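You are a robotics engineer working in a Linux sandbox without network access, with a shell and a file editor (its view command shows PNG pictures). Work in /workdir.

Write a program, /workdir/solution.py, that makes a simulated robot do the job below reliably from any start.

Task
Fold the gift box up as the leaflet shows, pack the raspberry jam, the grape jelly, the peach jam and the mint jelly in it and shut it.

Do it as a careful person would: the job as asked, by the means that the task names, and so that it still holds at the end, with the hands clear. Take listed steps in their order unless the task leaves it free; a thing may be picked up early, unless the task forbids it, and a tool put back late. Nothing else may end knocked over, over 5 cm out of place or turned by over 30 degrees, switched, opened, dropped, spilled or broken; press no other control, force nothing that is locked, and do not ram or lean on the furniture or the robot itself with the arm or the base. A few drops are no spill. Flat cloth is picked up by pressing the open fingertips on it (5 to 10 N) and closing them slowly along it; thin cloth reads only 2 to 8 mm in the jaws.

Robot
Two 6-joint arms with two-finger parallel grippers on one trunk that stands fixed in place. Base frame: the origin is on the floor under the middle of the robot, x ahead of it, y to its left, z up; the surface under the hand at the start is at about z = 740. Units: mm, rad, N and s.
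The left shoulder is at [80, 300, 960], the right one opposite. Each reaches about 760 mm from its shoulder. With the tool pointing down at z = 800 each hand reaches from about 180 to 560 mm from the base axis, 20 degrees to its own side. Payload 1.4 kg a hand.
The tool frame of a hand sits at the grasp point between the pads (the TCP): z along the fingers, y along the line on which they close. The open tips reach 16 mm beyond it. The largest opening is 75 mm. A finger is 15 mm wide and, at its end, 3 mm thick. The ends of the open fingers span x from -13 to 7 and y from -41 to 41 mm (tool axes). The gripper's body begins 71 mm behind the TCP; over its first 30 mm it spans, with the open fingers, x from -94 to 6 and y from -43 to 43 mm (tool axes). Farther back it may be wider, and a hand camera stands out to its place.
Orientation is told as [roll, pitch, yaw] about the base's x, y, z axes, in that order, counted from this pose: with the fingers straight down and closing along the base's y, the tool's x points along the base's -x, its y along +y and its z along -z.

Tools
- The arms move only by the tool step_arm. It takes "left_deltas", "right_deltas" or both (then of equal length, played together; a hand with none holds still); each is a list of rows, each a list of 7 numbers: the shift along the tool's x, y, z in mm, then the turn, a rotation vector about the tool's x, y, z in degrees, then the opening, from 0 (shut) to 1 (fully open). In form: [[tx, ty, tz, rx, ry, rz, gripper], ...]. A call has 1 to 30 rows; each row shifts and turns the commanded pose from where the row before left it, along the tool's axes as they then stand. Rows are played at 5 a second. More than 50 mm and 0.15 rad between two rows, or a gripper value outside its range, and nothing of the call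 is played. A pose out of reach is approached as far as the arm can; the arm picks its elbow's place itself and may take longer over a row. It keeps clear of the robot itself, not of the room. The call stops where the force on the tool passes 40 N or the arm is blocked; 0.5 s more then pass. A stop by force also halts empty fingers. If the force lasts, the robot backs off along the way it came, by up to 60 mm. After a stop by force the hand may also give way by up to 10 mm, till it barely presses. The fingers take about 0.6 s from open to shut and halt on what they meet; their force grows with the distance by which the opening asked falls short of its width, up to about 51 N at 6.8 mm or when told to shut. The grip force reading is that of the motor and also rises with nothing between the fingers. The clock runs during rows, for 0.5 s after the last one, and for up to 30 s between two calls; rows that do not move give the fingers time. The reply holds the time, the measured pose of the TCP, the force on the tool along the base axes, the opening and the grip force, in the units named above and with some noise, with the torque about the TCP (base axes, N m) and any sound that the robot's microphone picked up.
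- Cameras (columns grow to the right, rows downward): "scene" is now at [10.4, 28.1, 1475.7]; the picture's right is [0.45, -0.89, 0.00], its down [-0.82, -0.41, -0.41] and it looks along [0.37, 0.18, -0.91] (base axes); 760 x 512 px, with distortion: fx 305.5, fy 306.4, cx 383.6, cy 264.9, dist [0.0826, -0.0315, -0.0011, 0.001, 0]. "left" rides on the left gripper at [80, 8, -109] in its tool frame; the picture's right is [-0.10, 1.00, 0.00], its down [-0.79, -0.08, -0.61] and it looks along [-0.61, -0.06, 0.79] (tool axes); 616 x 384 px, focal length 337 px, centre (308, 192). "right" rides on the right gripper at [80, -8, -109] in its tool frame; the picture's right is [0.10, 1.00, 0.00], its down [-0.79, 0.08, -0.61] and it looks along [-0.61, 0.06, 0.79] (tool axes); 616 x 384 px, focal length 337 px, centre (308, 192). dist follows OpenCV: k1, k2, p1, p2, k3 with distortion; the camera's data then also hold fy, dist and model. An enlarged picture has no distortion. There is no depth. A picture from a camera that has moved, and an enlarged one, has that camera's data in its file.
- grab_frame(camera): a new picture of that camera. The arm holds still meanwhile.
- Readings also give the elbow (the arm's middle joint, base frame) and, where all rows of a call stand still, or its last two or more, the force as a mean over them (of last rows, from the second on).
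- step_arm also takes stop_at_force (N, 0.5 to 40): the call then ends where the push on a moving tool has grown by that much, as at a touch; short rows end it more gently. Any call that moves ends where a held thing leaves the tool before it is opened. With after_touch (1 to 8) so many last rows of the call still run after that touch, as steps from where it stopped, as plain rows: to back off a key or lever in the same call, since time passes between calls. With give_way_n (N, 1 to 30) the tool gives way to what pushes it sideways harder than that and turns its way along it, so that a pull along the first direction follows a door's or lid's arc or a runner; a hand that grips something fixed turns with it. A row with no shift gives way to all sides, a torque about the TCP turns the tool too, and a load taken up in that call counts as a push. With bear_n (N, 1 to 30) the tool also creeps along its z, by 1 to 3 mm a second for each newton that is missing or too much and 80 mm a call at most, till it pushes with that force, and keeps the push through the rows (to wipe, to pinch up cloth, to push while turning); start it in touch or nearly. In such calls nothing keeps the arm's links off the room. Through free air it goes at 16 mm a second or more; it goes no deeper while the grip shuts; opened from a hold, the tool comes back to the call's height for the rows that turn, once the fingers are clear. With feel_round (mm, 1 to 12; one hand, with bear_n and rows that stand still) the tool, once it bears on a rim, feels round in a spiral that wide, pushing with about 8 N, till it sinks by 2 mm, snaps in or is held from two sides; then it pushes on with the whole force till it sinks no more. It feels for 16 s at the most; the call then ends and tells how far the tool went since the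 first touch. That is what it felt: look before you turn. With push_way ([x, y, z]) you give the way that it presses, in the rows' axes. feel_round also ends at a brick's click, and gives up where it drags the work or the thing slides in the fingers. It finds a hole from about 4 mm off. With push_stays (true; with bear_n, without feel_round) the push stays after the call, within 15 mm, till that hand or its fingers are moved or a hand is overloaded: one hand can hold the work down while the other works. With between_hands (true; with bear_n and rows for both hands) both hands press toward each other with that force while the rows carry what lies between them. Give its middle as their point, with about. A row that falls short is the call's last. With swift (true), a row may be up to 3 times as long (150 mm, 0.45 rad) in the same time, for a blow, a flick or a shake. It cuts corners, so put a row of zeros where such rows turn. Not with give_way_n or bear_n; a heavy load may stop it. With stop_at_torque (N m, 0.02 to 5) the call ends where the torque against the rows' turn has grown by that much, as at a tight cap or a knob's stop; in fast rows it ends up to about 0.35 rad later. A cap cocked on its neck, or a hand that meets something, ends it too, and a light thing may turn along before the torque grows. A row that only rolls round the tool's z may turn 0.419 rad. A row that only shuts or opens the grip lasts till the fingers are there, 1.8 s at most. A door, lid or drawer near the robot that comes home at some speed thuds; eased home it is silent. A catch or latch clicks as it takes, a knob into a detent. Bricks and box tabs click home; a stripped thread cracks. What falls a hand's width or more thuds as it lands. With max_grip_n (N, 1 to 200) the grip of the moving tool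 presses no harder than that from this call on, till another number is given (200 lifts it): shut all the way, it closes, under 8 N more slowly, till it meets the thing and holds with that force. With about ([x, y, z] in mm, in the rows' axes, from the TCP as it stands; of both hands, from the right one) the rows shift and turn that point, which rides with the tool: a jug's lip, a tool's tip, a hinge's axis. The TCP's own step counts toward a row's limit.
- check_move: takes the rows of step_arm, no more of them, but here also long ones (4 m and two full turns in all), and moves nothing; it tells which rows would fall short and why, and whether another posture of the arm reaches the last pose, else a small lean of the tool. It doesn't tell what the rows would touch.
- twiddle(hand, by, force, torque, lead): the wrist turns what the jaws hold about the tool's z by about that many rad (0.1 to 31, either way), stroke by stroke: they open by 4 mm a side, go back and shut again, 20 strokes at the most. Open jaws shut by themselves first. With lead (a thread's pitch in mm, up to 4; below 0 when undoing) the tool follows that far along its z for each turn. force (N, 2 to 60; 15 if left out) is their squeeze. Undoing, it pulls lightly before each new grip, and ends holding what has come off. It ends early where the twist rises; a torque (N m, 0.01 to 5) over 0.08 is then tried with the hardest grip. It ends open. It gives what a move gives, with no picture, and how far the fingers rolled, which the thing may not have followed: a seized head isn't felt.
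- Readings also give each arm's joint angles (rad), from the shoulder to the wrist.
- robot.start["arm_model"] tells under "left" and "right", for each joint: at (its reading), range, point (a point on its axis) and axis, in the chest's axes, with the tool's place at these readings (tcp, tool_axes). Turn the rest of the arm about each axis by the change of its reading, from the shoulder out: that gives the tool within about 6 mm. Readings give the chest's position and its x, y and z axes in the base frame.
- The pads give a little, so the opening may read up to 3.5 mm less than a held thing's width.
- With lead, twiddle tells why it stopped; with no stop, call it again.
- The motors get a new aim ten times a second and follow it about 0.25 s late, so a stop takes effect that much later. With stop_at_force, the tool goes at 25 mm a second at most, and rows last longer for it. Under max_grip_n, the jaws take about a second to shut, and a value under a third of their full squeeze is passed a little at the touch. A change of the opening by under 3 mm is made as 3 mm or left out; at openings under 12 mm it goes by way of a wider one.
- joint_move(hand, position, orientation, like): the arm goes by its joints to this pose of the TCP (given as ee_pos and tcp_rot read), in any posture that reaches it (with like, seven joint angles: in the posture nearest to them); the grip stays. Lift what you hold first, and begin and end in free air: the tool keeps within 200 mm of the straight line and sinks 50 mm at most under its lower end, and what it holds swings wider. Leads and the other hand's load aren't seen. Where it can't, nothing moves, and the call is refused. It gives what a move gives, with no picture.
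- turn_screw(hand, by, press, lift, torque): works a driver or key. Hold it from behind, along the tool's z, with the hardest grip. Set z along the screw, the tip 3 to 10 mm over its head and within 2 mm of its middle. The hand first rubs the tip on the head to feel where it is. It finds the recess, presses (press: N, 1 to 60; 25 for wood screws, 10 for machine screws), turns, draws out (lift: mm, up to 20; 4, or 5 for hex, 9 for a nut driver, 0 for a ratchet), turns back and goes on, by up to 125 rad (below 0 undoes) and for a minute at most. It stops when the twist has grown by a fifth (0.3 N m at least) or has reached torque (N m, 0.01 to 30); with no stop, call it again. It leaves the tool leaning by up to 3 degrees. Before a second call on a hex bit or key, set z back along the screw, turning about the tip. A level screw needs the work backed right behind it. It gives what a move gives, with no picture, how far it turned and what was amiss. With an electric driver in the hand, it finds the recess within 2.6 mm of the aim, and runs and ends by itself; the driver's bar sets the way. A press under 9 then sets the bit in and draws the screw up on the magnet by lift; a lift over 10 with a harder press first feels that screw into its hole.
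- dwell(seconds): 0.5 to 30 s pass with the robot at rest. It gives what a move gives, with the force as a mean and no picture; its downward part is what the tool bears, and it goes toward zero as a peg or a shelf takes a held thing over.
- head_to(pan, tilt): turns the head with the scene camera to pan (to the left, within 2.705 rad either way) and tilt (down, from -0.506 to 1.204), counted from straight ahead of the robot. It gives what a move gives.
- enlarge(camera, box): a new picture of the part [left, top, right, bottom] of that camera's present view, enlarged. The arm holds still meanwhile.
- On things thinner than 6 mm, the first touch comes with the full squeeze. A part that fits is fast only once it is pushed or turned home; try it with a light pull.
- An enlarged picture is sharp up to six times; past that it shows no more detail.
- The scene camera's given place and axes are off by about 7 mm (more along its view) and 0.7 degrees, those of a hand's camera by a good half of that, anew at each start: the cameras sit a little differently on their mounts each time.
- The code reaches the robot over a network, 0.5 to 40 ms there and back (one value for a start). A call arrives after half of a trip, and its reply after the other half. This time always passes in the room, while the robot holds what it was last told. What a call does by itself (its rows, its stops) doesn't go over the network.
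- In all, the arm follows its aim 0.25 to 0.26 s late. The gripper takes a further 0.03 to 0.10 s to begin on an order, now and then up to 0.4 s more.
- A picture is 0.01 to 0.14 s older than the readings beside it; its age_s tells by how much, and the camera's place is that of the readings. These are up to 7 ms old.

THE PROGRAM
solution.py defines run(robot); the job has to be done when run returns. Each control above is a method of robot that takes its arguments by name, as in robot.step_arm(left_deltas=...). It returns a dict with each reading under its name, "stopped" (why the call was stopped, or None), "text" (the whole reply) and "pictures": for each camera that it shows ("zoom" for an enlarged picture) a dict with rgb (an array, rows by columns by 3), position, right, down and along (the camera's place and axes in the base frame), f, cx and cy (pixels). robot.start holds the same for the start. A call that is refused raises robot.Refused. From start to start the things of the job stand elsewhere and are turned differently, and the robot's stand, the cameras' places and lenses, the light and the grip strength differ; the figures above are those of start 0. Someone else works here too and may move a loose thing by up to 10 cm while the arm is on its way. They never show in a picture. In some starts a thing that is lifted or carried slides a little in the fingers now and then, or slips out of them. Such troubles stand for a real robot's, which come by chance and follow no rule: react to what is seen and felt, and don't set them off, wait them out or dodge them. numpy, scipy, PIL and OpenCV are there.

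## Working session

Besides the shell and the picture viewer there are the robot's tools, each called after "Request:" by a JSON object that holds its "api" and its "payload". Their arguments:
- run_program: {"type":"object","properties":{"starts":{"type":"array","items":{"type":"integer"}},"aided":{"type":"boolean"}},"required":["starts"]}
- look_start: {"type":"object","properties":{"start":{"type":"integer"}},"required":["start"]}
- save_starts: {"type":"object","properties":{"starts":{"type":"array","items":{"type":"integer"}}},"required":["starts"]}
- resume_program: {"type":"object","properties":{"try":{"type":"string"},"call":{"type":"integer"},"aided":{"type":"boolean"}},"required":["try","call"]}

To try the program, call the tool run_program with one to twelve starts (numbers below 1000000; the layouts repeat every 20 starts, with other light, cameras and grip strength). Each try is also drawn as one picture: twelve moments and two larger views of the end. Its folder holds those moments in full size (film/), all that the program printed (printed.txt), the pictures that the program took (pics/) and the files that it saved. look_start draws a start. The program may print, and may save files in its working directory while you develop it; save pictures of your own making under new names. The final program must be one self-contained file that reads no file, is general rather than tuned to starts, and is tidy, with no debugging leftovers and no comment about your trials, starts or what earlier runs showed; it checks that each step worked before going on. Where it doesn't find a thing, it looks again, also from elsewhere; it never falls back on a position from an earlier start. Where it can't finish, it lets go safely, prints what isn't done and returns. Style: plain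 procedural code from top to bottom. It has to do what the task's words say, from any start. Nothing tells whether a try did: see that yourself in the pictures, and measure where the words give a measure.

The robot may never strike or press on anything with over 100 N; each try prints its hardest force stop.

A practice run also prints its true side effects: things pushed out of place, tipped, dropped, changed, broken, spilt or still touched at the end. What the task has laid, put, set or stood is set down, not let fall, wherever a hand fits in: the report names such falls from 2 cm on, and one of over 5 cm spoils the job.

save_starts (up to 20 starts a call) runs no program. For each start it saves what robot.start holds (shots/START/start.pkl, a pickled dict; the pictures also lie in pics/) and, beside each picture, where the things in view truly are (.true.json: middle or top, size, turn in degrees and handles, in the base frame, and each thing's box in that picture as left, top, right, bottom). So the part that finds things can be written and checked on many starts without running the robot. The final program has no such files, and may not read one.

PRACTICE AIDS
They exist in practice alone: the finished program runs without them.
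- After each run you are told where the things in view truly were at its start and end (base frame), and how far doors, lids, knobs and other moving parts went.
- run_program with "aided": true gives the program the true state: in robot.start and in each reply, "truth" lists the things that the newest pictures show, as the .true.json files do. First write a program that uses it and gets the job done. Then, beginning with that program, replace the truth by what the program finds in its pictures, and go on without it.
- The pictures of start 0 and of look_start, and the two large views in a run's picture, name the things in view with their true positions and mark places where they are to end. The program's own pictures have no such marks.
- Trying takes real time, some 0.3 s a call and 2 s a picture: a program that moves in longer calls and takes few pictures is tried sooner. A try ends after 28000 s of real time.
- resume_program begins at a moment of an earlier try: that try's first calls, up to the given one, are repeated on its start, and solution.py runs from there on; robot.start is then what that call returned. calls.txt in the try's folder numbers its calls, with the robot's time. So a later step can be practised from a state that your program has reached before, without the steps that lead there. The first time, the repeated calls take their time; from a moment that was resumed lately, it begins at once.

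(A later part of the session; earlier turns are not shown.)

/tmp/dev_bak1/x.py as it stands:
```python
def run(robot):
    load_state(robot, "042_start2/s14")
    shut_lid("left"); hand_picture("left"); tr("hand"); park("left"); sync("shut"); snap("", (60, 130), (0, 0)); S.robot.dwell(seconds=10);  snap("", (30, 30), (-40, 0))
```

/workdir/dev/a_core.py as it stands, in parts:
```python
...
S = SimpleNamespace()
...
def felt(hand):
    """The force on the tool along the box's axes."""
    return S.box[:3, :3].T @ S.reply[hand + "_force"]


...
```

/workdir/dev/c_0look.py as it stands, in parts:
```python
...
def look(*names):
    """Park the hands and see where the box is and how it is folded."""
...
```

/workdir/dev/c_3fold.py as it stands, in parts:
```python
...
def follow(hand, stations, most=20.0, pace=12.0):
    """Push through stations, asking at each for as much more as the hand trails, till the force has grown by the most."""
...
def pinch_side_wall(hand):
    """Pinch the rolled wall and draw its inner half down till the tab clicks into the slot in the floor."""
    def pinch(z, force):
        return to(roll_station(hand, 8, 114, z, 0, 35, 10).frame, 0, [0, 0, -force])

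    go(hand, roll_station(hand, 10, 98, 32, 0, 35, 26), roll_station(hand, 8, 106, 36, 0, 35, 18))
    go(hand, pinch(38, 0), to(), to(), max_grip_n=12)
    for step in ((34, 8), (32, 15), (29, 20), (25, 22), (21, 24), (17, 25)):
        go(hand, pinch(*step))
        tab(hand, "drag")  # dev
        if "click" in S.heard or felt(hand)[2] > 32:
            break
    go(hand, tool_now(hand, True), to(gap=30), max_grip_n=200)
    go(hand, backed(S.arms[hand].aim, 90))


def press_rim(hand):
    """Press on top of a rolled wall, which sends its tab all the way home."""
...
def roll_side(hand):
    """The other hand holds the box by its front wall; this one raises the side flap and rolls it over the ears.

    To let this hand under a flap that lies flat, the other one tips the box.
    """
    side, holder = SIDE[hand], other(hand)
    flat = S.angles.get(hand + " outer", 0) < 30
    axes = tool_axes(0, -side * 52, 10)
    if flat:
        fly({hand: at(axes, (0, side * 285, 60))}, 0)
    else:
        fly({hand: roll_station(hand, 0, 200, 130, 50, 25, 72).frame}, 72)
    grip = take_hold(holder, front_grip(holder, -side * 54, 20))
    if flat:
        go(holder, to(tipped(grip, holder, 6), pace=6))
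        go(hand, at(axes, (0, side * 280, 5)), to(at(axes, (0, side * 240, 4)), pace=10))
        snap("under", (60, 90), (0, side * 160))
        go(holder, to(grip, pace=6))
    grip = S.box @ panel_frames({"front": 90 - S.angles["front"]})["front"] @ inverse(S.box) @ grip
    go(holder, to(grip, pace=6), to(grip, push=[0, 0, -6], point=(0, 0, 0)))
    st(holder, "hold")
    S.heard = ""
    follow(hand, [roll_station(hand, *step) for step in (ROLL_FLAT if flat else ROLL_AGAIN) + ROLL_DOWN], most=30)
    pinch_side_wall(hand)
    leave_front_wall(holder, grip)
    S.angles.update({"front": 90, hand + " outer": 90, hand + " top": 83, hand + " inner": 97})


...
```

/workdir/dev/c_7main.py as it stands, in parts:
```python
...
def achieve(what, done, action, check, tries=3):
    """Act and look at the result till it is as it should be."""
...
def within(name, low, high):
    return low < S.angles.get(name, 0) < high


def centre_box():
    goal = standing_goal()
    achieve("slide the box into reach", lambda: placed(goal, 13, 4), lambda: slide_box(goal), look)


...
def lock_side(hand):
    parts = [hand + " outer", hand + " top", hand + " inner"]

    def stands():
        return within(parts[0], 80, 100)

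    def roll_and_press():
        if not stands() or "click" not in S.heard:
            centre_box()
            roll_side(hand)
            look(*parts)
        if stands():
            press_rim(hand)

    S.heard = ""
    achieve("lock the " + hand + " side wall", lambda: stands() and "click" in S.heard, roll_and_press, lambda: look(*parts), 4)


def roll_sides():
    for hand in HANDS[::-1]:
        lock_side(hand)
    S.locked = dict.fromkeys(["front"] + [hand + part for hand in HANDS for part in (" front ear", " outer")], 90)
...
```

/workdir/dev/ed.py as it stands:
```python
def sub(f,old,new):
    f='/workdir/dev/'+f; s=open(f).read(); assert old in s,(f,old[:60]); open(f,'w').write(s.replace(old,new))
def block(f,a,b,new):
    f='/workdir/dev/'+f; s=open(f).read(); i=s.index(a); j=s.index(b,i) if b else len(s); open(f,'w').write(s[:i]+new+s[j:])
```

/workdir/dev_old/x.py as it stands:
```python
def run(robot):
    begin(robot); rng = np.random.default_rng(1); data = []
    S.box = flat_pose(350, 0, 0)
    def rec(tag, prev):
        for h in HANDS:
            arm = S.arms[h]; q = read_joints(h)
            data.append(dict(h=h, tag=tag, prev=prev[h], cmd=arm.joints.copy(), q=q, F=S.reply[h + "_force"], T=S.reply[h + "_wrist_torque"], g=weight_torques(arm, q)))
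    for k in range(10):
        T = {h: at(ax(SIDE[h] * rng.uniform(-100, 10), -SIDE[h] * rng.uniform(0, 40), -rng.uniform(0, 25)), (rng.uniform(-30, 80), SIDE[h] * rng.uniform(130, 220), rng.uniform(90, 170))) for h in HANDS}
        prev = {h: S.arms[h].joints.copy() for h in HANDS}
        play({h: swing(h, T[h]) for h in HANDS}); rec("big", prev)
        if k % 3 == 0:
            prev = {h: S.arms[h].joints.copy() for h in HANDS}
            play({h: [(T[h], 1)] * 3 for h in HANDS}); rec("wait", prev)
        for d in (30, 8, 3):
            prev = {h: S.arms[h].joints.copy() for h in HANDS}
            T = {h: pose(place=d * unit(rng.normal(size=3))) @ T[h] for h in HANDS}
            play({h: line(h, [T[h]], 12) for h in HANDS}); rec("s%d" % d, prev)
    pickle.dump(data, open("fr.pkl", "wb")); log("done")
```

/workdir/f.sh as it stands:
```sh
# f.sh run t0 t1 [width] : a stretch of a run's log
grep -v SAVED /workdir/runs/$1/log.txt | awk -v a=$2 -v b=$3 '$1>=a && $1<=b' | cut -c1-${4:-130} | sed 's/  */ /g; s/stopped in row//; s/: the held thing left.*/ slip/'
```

```bash
cd /workdir && cat dev/d_dev.py dev/x.py; for d in runs/065_* runs/070_*; do echo "## $d"; grep -E "drag tab|rim tab|click|lock the" $d/log.txt | sed 's/  */ /g' | awk '{ if ($2=="drag"||$2=="rim") printf "%s[z%s top%s F%s %s] ", $2,$7,$9,$13,$15; else printf "\n %s: ", $5 }'; echo; done | cut -c1-330 | head -100
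```

```text
import pickle, time, os
np.set_printoptions(precision=1, suppress=True, linewidth=200)
def log(*a):
    s = "%6.1f " % S.reply["t"] + " ".join(("%.1f" % x if isinstance(x, float) else str(x)) for x in a)
    with open("log.txt", "a") as f: f.write(s + "\n")
def where(hand, point=TIP):
    """Where a point of the tool is, in the box's frame."""
    return carry(inverse(S.box) @ tool_now(hand, True), point)


class Counted:
    def __init__(s, robot, n=0): s._r = robot; s.n = n; s.start = robot.start; s.Refused = robot.Refused
    def __getattr__(s, k):
        f = getattr(s._r, k)
        def g(*a, **kw):
            s.n += 1; return f(*a, **kw)
        return g
def save_state(name):
    d = {k: v for k, v in vars(S).items() if k not in ("robot",)}; d["calls"] = S.robot.n
    pickle.dump(d, open(name + ".pkl", "wb"))
    log("SAVED", name, "call", S.robot.n)
def load_state(robot, path):
    vars(S).update(pickle.load(open("/workdir/runs/" + path + ".pkl", "rb"))); S.robot = Counted(robot, S.calls)
    if not hasattr(S, "locked"): S.locked = {}; S.drawings = S.leaflet[sample(redness(S.wide), project(S.wide, S.wide["at"], S.leaflet)) > 0.12]
    S.lying = getattr(S, "lying", None); S.missed = getattr(S, "missed", None)
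    for a in S.arms.values(): a.load = getattr(a, "load", None)
    if not hasattr(S, "gains"): S.gains = {c: colour_gains({"rgb": cv2.imread("/workdir/runs/%s/pics/000_%s.png" % (path.split("/")[0], c))[..., ::-1]}) for c in ("scene", *HANDS)}
def reuse(robot, path):
    """take an earlier calibration of the same start"""
    begin(Counted(robot)); old = pickle.load(open("/workdir/runs/" + path + ".pkl", "rb"))
    for k in ("box", "scene_error", "wide"): setattr(S, k, old[k])
    for h in HANDS:
        for k in ("fit", "eye"): setattr(S.arms[h], k, getattr(old["arms"][h], k))
        take_stock(h)
    S.robot.head_to(pan=0.0, tilt=1.12); S.angles = {}
def short(n):
    n = n.replace("gift box ", "").replace("wall top", "top").replace(" wall", "").replace("lid wing", "wing").replace(" flap", "")
    return n
def abbr(n): return "".join(w[0].upper() for w in n.split()) if " " in n else n
def truth_angles(): return {short(x["name"]): x["now"] for x in S.reply.get("truth", []) if "now" in x}
def tr(tag=""):
    b = [x for x in S.reply.get("truth", []) if x["name"] == "gift box"]
    log(tag, "TRUTH", (b[0]["centre"], b[0]["yaw"], b[0]["tilt"]) if b else "", ang())
SEEN = {}
def ang(*names):
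    return " ".join("%s=%.0f" % (abbr(k), v) for k, v in sorted(truth_angles().items()) if k in names or not names and abs(v - SEEN.get(k, 0)) > 1.4 and SEEN.update({k: v}) is None)
def heard():
    s = [l for l in S.reply["text"].split("\n") if not l.startswith(("t:", "left_", "right_", "chest", "head", "left joints", "right joints", "stop"))]
    return " | ".join(x[:80] for x in s if x.strip())
def v3(v): return ','.join('%d' % round(x) for x in v)
def st(h, tag="", point=TIP):
    B = inverse(S.box); now = where(h, point); aim = carry(B @ S.arms[h].aim, point)
    log(tag, h[0], v3(now), "e", v3(aim - now), "F", v3(felt(h)), "g%.0f" % gap_now(h), ang(), bx(), heard())
LASTBOX = [None]
def bx():
    b = [x for x in S.reply.get("truth", []) if x["name"] == "gift box"]
    if not b: return ""
    now = np.array([*b[0]["centre"][:2], (b[0]["yaw"] + 180) % 180 - 90])
    if LASTBOX[0] is not None and np.abs(now - LASTBOX[0]).max() < 2: return ""
    LASTBOX[0] = now; return "BOX " + v3(now)
def snap(tag="", r=(170, 260), c=(40, 0)):
    scene_picture(carry(S.box, [[c[0] + x, c[1] + y, 30] for x in (-r[0], r[0]) for y in (-r[1], r[1])])); tr(tag)
def cs(a): return np.cos(np.radians(a)), np.sin(np.radians(a))
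def sync(tag=""):
    """box pose and angles from the truth"""
    snap(tag); t = {x["name"]: x for x in S.reply["truth"]}; S.angles.update(truth_angles())
    if "gift box" not in t: return log("no box in truth")
    b = t["gift box"]
    yaws = [b["yaw"] + 90 if b["yaw"] < 0 else b["yaw"] - 90]
    for n in ("gift box front wall", "gift box back wall"):
        if n in t: yaws.append(np.degrees(np.arctan(-t[n]["axis"][0] / t[n]["axis"][1])))
    S.box = flat_pose(b["centre"][0], b["centre"][1], np.mean(yaws))
def true_jars():
    for x in S.reply["truth"]:
        if x["name"][-3:] in ("jam", "lly") and x["name"][0] in S.jars: S.jars[x["name"][0]] = tuple(x["centre"][:2])
def jars_now():
    log([(x["name"][:5], v3(carry(inverse(S.box), x["centre"]))) for x in S.reply["truth"] if x["name"][-3:] in ("jam", "lly")])
VERBOSE = False

def log_look(picture, guess, names):
    A = truth_angles(); b = [x for x in S.reply.get("truth", []) if x["name"] == "gift box"]
    box = flat_pose(*b[0]["centre"][:2], (b[0]["yaw"] + 180) % 180 - 90) if b else S.box
    pickle.dump(dict(picture=picture, guess=guess, names=names, box=box, angles=dict(S.angles), seen=A), open("look_%04d.pkl" % S.robot.n, "wb"))
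    log("LOOK", v3([*S.box[:2, 3], yaw_of(S.box)]), "true", v3([*box[:2, 3], yaw_of(box)]), " ".join("%s=%.0f%s" % (abbr(k), v, "(%.0f)" % A[k] if k in A else "") for k, v in S.angles.items()
        if k in names or v and k in ("floor", "front", "back", "lid", "tuck") or k in A and abs(A[k] - v) > 8))


def peek(hand):
    h = other(hand); side = SIDE[hand]
    fly({h: at(tool_axes(90 * side, 22 * side), (-2, side * 30, 85))}, FULL_GAP)
    p = hand_picture(h); u, v = project(p, p["at"], carry(S.box, [0, 115 * side, 5]))
    note(S.robot.enlarge(camera=h, box=[int(u - 48), int(v - 30), int(u + 48), int(v + 30)])); tr("peek")

def tab(hand, tag=""):
    A = truth_angles(); names = [hand + " " + n for n in ("outer", "top", "inner")]
    if not all(n in A for n in names): return log(tag, "tab unseen", list(A))
    p = carry(panel_frames({n: A[n] for n in names})[names[2]], [0, 261.3 * SIDE[hand], 1.5])
    log(tag, "tab y %.2f z %.2f" % (abs(p[1]), p[2]), "top %.1f" % A[names[1]], "hand", v3(where(hand)), "F", v3(felt(hand)), "g%.1f" % gap_now(hand), "N%.0f" % S.reply[hand + "_grip_force"], heard())

def auto_state(robot, name):
    import glob
    for f in sorted(glob.glob("/workdir/runs/*/%s.pkl" % name))[::-1]:
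        r = pickle.load(open(f, "rb"))["reply"]
        if abs(r["t"] - robot.start["t"]) < 1.5 and np.allclose(r["left_joint angles"], robot.start["left_joint angles"], atol=0.004) and np.allclose(r["right_joint angles"], robot.start["right_joint angles"], atol=0.004):
            load_state(robot, f[14:-4]); return log("state", f)
    raise RuntimeError("no state")
def run(robot):
    begin(Counted(robot))
    work_through(STEPS)
## runs/065_start58

 right: drag[z2.84 top69.2 F-2,-2,10 N8] drag[z2.83 top69.2 F0,-1,14 N9] drag[z2.05 top75.3 F3,2,8 N10] drag[z1.29 top81.9 F1,3,16 N11] rim[z0.10 top92.2 F-1,0,16 N0] 
 left: drag[z2.63 top70.0 F-1,1,14 N36] drag[z2.60 top70.2 F-3,0,25 N36] drag[z2.59 top70.3 F-3,2,28 N36] 
 left: drag[z1.45 top80.2 F-3,1,19 N35] rim[z0.13 top91.7 F0,0,17 N0] 
## runs/065_start65

 right: drag[z2.28 top73.1 F-2,0,12 N16] drag[z1.15 top83.1 F2,1,12 N10] rim[z-0.21 top94.8 F2,2,17 N0] 
 left: drag[z2.74 top68.9 F-2,1,14 N24] drag[z1.47 top80.1 F-3,2,24 N25] rim[z0.25 top90.9 F0,0,9 N0] 
## runs/065_start73

 right: drag[z2.84 top69.2 F-2,-1,12 N9] drag[z2.84 top69.2 F0,0,16 N10] drag[z1.77 top77.7 F3,2,8 N8] drag[z1.45 top80.4 F-1,0,21 N9] rim[z-0.08 top93.7 F2,1,16 N0] 
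 left: drag[z2.77 top68.7 F-1,1,8 N19] drag[z2.38 top72.2 F-2,1,20 N20] drag[z1.17 top82.7 F-3,1,24 N20] rim[z-0.13 top94.1 F-1,-1,14 N0] 
## runs/065_start80

 right: drag[z2.49 top71.3 F1,0,6 N11] drag[z1.36 top81.2 F0,2,15 N13] rim[z-0.02 top93.2 F2,2,15 N0] 
 left: drag[z2.84 top68.1 F1,0,8 N23] drag[z2.20 top73.9 F-2,0,20 N24] drag[z1.18 top82.8 F-2,0,25 N24] rim[z0.17 top91.6 F0,-1,16 N0] 
## runs/065_start82

 right: drag[z2.44 top71.8 F-4,1,10 N11] drag[z1.26 top82.2 F-1,1,17 N12] rim[z0.13 top92.0 F2,2,16 N0] 
 left: drag[z2.50 top70.9 F2,0,7 N23] drag[z2.32 top72.4 F-2,1,20 N23] drag[z1.53 top79.3 F-4,1,24 N23] drag[z0.26 top90.1 F-5,1,31 N24] rim[z-0.08 top93.7 F-2,-1,18 N0] 
## runs/065_start84

 right: drag[z2.89 top70.9 F-2,1,9 N8] drag[z2.88 top70.9 F0,0,13 N8] drag[z2.85 top69.6 F4,2,8 N7] drag[z1.36 top81.3 F4,2,10 N11] rim[z-0.20 top94.6 F-1,0,16 N0] 
 left: drag[z1.70 top78.3 F0,0,8 N10] drag[z1.46 top80.5 F1,-1,11 N9] rim[z0.01 top92.9 F1,0,14 N0] 
## runs/065_start86

 right: drag[z1.46 top80.5 F-2,0,11 N10] rim[z0.15 top91.9 F0,0,13 N0] 
 left: drag[z2.73 top69.4 F-1,0,9 N8] drag[z2.72 top69.4 F2,0,10 N8] drag[z1.28 top82.0 F3,-1,9 N9] rim[z0.20 top91.3 F-2,-1,14 N0] 
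## runs/065_start88

 right: drag[z2.59 top70.3 F-2,0,14 N23] drag[z2.29 top73.0 F-2,0,19 N24] drag[z1.08 top83.4 F-3,0,24 N24] rim[z-0.08 top93.7 F0,2,16 N0] 
 left: drag[z2.97 top73.9 F-3,1,14 N12] drag[z2.96 top73.6 F-3,1,19 N13] drag[z2.91 top71.7 F5,0,12 N9] drag[z2.66 top69.7 F5,-2,9 N14] drag[z2.59 top70.3 F0,1,21 N14] drag[z2.12 top74.7 F2,0,26 N14] rim[z-0.21 top94.8 F1,-1,18 N0] 
## runs/065_start92

 right: drag[z2.84 top69.2 F-1,0,12 N8] drag[z2.84 top69.0 F2,0,12 N8] drag[z2.20 top73.8 F5,2,10 N8] drag[z1.67 top78.6 F1,0,20 N9] drag[z1.49 top80.2 F2,1,23 N9] rim[z0.25 top91.0 F2,2,17 N0] 
 left: drag[z2.39 top72.1 F-2,1,7 N10] drag[z1.41 top80.6 F0,0,14 N11] rim[z-0.13 top94.1 F0,0,15 N0] 
## runs/065_start94

 right: drag[z2.38 top72.3 F1,0,8 N9] drag[z1.40 top80.9 F-1,0,16 N11] rim[z-0.21 top94.8 F1,2,18 N0] 
 left: drag[z2.77 top68.7 F-2,0,16 N24] drag[z2.41 top71.9 F-5,1,23 N24] drag[z1.44 top80.4 F-4,1,27 N25] rim[z-0.14 top94.2 F0,-1,17 N0] 
## runs/065_start95

 right: drag[z2.69 top69.4 F1,2,1 N18] drag[z2.70 top69.3 F-2,0,11 N18] drag[z1.47 top80.1 F-1,0,20 N20] rim[z0.17 top91.6 F0,0,15 N0] 
 left: drag[z2.54 top70.8 F3,-1,8 N33] drag[z2.44 top71.7 F-2,-1,22 N33] drag[z2.40 top72.0 F-3,1,25 N32] drag[z1.81 top76.9 F-6,1,34 N34] rim[z0.04 top92.7 F1,-1,14 N0] 
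## runs/065_start99

 right: drag[z3.00 top77.2 F-1,1,8 N7] drag[z2.98 top77.2 F0,2,14 N9] drag[z3.00 top77.0 F1,2,17 N12] drag[z2.98 top76.8 F2,2,20 N13] drag[z2.90 top70.6 F5,2,6 N6] drag[z2.45 top71.7 F4,3,19 N14] rim[z0.18 top91.6 F0,-1,12 N0] 
 left: drag[z2.39 top72.2 F1,-2,6 N8] drag[z1.37 top81.2 F2,-2,10 N9] rim[z-0.22 top94.1 F-1,1,13 N0] 
## runs/070_start101

 right: drag[z2.92 top72.1 F1,1,9 N9] drag[z2.93 top72.0 F0,0,15 N10] drag[z2.89 top71.9 F2,1,16 N10] drag[z2.87 top70.7 F3,0,12 N9] drag[z2.77 top69.6 F4,2,13 N8] drag[z2.72 top69.5 F2,-1,23 N10] rim[z-0.14 top94.5 F0,0,17 N0] 
 left: drag[z2.65 top69.7 F3,0,8 N20] drag[z2.61 top70.1 F3,0,13 N20] drag[z1.92 top76.1 F1,0,20 N21] drag[z1.25 top81.9 F0,1,24 N21] rim[z0.23 top91.1 F-1,1,10 N0] 
## runs/070_start103

 right: drag[z2.39 top72.2 F0,0,10 N14] drag[z1.23 top82.4 F1,0,12 N11] rim[z-0.13 top94.1 F-1,0,21 N0] 
 left: drag[z1.50 top80.1 F0,1,9 N10] rim[z0.19 top91.5 F2,-2,18 N0] 
## runs/070_start107

 right: drag[z2.69 top69.4 F1,0,6 N10] drag[z1.42 top80.8 F0,2,14 N11] rim[z0.17 top91.7 F0,1,21 N0] 
 left: drag[z2.60 top70.2 F0,0,9 N30] drag[z2.54 top70.8 F-3,0,24 N30] drag[z2.49 top71.3 F-3,0,26 N30] drag[z-0.23 top94.5 F-8,0,38 N32] rim[z-0.02 top93.2 F1,-1,15 N0] 
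## runs/070_start109

 right: drag[z2.71 top69.2 F2,1,1 N11] drag[z2.68 top69.5 F4,0,7 N12] drag[z1.33 top81.6 F0,0,15 N14] rim[z-0.23 top94.5 F-1,0,15 N0] 
 left: drag[z2.59 top70.3 F-1,0,8 N15] drag[z1.95 top76.0 F1,1,15 N16] drag[z1.10 top83.3 F3,0,13 N12] rim[z0.11 top92.2 F-1,-1,21 N0] 
## runs/070_start110

 right: drag[z2.90 top70.3 F2,0,5 N9] drag[z2.89 top70.4 F0,1,13 N9] drag[z2.88 top70.4 F3,2,11 N8] drag[z2.27 top73.3 F5,3,9 N9] drag[z1.47 top80.4 F3,3,23 N9] rim[z0.10 top92.2 F0,1,14 N0] 
 left: drag[z2.16 top74.2 F0,-1,9 N11] drag[z1.34 top81.5 F0,0,14 N12] rim[z0.18 top91.5 F0,0,13 N0] 
## runs/070_start111

 right: drag[z2.67 top69.6 F-3,0,10 N20] drag[z1.44 top80.3 F-2,-1,20 N20] rim[z-0.18 top94.5 F-1,0,14 N0] 
 left: drag[z2.91 top70.9 F-2,0,10 N8] drag[z2.90 top71.1 F1,0,12 N9] drag[z2.87 top70.6 F4,-1,10 N8] drag[z2.73 top69.3 F4,-2,8 N8] drag[z1.96 top76.1 F-1,3,23 N11] drag[z1.48 top80.3 F2,0,25 N12] rim[z-0.13 top94.1 F-2,1,14 N0] 
## runs/070_start116

 right: drag[z2.94 top72.3 F0,0,13 N9] drag[z2.92 top72.4 F1,2,12 N9] drag[z2.91 top72.1 F4,2,12 N10] drag[z2.63 top70.0 F3,4,7 N14] drag[z1.78 top77.5 F1,2,20 N14] drag[z1.50 top80.1 F2,1,25 N14] rim[z0.21 top91.3 F3,2,15 N0] 
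 left: drag[z2.83 top68.2 F-2,1,11 N21] drag[z2.45 top71.7 F0,-1,20 N21] drag[z0.93 top84.9 F-1,0,24 N23] rim[z0.03 top92.8 F0,-1,17 N0] 
## runs/070_start117

 right: drag[z2.83 top68.8 F0,1,6 N8] drag[z1.18 top82.3 F-2,0,19 N14] rim[z-0.24 top95.0 F-2,1,20 N0] 
 left: drag[z1.71 top78.3 F1,-1,0 N10] drag[z1.35 top81.1 F-3,1,14 N11] rim[z0.40 top89.6 F-4,0,9 N0] 
## runs/070_start120

 right: drag[z2.87 top70.0 F-2,0,12 N10] drag[z2.68 top69.5 F3,2,7 N13] drag[z1.32 top81.4 F0,3,16 N15] rim[z0.04 top92.8 F2,2,14 N0] 
 left: drag[z2.46 top71.6 F1,-1,6 N11] drag[z1.41 top80.9 F0,0,13 N13] rim[z0.14 top91.9 F-1,-2,20 N0] 
## runs/070_start125

 right: drag[z2.71 top69.2 F0,1,10 N29] drag[z2.64 top69.9 F-2,0,23 N29] drag[z2.47 top71.4 F-3,-1,27 N29] drag[z0.86 top85.3 F-3,-2,33 N30] rim[z-0.21 top94.8 F0,1,20 N0] 
 left: drag[z2.65 top69.8 F-3,0,16 N36] drag[z2.60 top70.2 F-2,1,23 N36] drag[z2.56 top70.6 F-4,1,29 N36] 
## runs/070_start133

 right: drag[z2.24 top73.5 F0,1,8 N11] drag[z1.42 top80.6 F0,0,15 N10] rim[z0.07 top92.4 F2,0,13 N0] 
 left: drag[z2.44 top71.8 F-1,0,8 N9] drag[z1.33 top81.3 F0,0,13 N10] rim[z0.28 top90.4 F2,0,15 N0] 
## runs/070_start138

 right: drag[z2.75 top68.9 F-2,0,15 N23] drag[z1.52 top79.7 F-4,0,22 N25] drag[z1.31 top81.5 F-3,1,25 N24] rim[z0.14 top91.9 F2,2,17 N0] 
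 left: drag[z2.75 top68.9 F-3,1,17 N23] drag[z1.42 top80.5 F-5,1,25 N24] rim[z0.04 top92.7 F3,-2,19 N0] 
```

```bash
cd /workdir && cat > /tmp/e.py <<'EOF'
exec(open('/workdir/dev/ed.py').read())
sub('c_3fold.py', '''felt(hand)[2] > 32:''', '''felt(hand)[2] > 25.5:''')
sub('c_7main.py', '''    parts = [hand + " outer", hand + " top", hand + " inner"]

    def stands():
        return within(parts[0], 80, 100)

    def roll_and_press():
        if not stands() or "click" not in S.heard:
            centre_box()
            roll_side(hand)
            look(*parts)
        if stands():
            press_rim(hand)

    S.heard = ""
    achieve("lock the " + hand + " side wall", lambda: stands() and "click" in S.heard, roll_and_press, lambda: look(*parts), 4)
''', '''    parts = [hand + " outer", hand + " top", hand + " inner"]

    def stands():
        return within(parts[0], 80, 100)

    def clicked():
        return stands() and "click" in S.heard

    def roll_and_press():
        if not clicked():
            centre_box()
            roll_side(hand)
            look(*parts)
        if stands():
            press_rim(hand)
            S.pressed = True

    S.heard, S.pressed = "", False
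    achieve("lock the " + hand + " side wall", lambda: clicked() and S.pressed, roll_and_press, lambda: look(*parts), 5)
''')
sub('c_3fold.py', '''    S.heard = ""
    follow(hand, [roll_station''', '''    S.heard, S.pressed = "", False
    follow(hand, [roll_station''')
EOF
python3 /tmp/e.py; sh f.sh 070_start101 300 335 170; echo; sh f.sh 070_start110 200 225 170; echo;  sh f.sh 070_start116 190 215 170; grep "drag tab" runs/070_start101/log.txt | head -6
```

```text
 300.3 tilt 16 l -40,113,2 e 2,-3,1 F 0,0,18 g61 front=43 
 301.6 tilt 28 l -42,115,3 e 4,-5,1 F -2,-1,17 g58 front=56 
 302.9 tilt 38 l -43,115,4 e 5,-5,0 F -3,0,17 g57 front=66 
 308.4 deep r -40,-111,3 e 9,1,0 F -2,-1,17 g50 
 313.4 deep l -43,118,1 e 12,-8,2 F -5,0,22 g29 
 314.5 over l -43,118,2 e 12,-8,1 F -3,1,18 g25 front=78 
 314.5 over r -42,-110,3 e 10,0,0 F -2,-2,19 g24 
 315.7 over l -43,118,2 e 12,-8,1 F -2,0,17 g17 front=93 
 315.7 over r -43,-111,3 e 11,1,0 F -4,0,15 g17 
 317.1 over l -42,119,4 e 11,-9,-1 F -3,-1,12 g14 front=108 
 317.1 over r -42,-111,4 e 11,1,-1 F -3,0,10 g13 
 318.5 STOP  3 (right hand): the force on the tool passed its limit at 40 N (the readings are from after the
 318.5 TROUBLE  3 (right hand): the force on the tool passed its limit at 40 N (the readings are from after the stop); th
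 329.6 LOOK 372,-36,4 true 377,-22,4 front=63
 329.6 LOOK 372,-36,4 true 377,-22,4 front=63
 329.6 ===== slide the blank straight 0

 201.7 LOOK 334,-19,1 true 338,-4,1 front=2
 201.7 ===== raise the front wall 1
 206.2 astride TRUTH ([338.0, -4.0, 742.0], -89.0, 0) 
 210.5 grip l -36,111,1 e 0,-1,2 F -3,0,25 g70 BOX 337,-4,0 
 210.5 grip r -43,-114,0 e 5,4,3 F 0,1,21 g67 
 212.2 tilt 8 l -37,112,2 e 0,-2,1 F -2,-1,25 g69 front=12 
 213.4 tilt 16 l -36,111,2 e -1,-1,1 F -1,-1,23 g68 front=20 
 214.2 STOP  2 (left hand): the force on the tool passed its limit at 40 N (the readings are from after the 
 214.2 TROUBLE  2 (left hand): the force on the tool passed its limit at 40 N (the readings are from after the stop); the
 223.7 LOOK 334,-19,0 true 337,-5,0 front=3
 223.7 ===== raise the front wall 2

 194.1 blank [343.1 9.1] -0.0 712
 194.1 ===== raise the front wall 0
 197.8 astride TRUTH ([328.0, 2.0, 742.0], -90.0, 0) 
 200.9 STOP right hand out of reach, approached as far as the arm can: row 2 (row 2: the arm would meet the robot's body; short by 5.0 mm and 0.017 rad)
 202.2 STOP right hand out of reach, approached as far as the arm can: row 1 (row 1: the arm would meet the robot's body; short by 6.0 mm and 0.035 rad)
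 202.9 STOP right hand out of reach, approached as far as the arm can: row 1 (row 1: the arm would meet the robot's body; short by 7.0 mm and 0.017 rad)
 203.7 STOP right hand out of reach, approached as far as the arm can: row 1 (row 1: the arm would meet the robot's body; short by 19.0 mm and 0.087 rad)
 203.7 grip l -34,112,1 e -1,-2,2 F -3,0,26 g71 right hand out of reach, approached as far as the arm can: row 1 (row 1: the arm
 203.7 grip r -42,-110,1 e -6,-5,-2 F -2,2,22 g65 right hand out of reach, approached as far as the arm can: row 1 (row 1: the arm
 205.0 STOP  3 (right hand): the force on the tool passed its limit at 42 N (the readings are from after the
 205.0 TROUBLE  3 (right hand): the force on the tool passed its limit at 42 N (the readings are from after the stop); th
 551.9 drag tab y 108.88 z 2.92 top 72.1 hand 7,-117,36 F 1,1,9 g13.1 N9 
 552.6 drag tab y 109.12 z 2.93 top 72.0 hand 7,-118,32 F 0,0,15 g13.3 N10 
 553.4 drag tab y 109.93 z 2.89 top 71.9 hand 7,-116,28 F 2,1,16 g13.6 N10 
 554.1 drag tab y 111.24 z 2.87 top 70.7 hand 5,-118,21 F 3,0,12 g13.3 N9 
 555.4 drag tab y 114.04 z 2.77 top 69.6 hand -1,-118,12 F 4,2,13 g11.3 N8 
 556.2 drag tab y 115.20 z 2.72 top 69.5 hand -1,-119,10 F 2,-1,23 g10.8 N10 
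```

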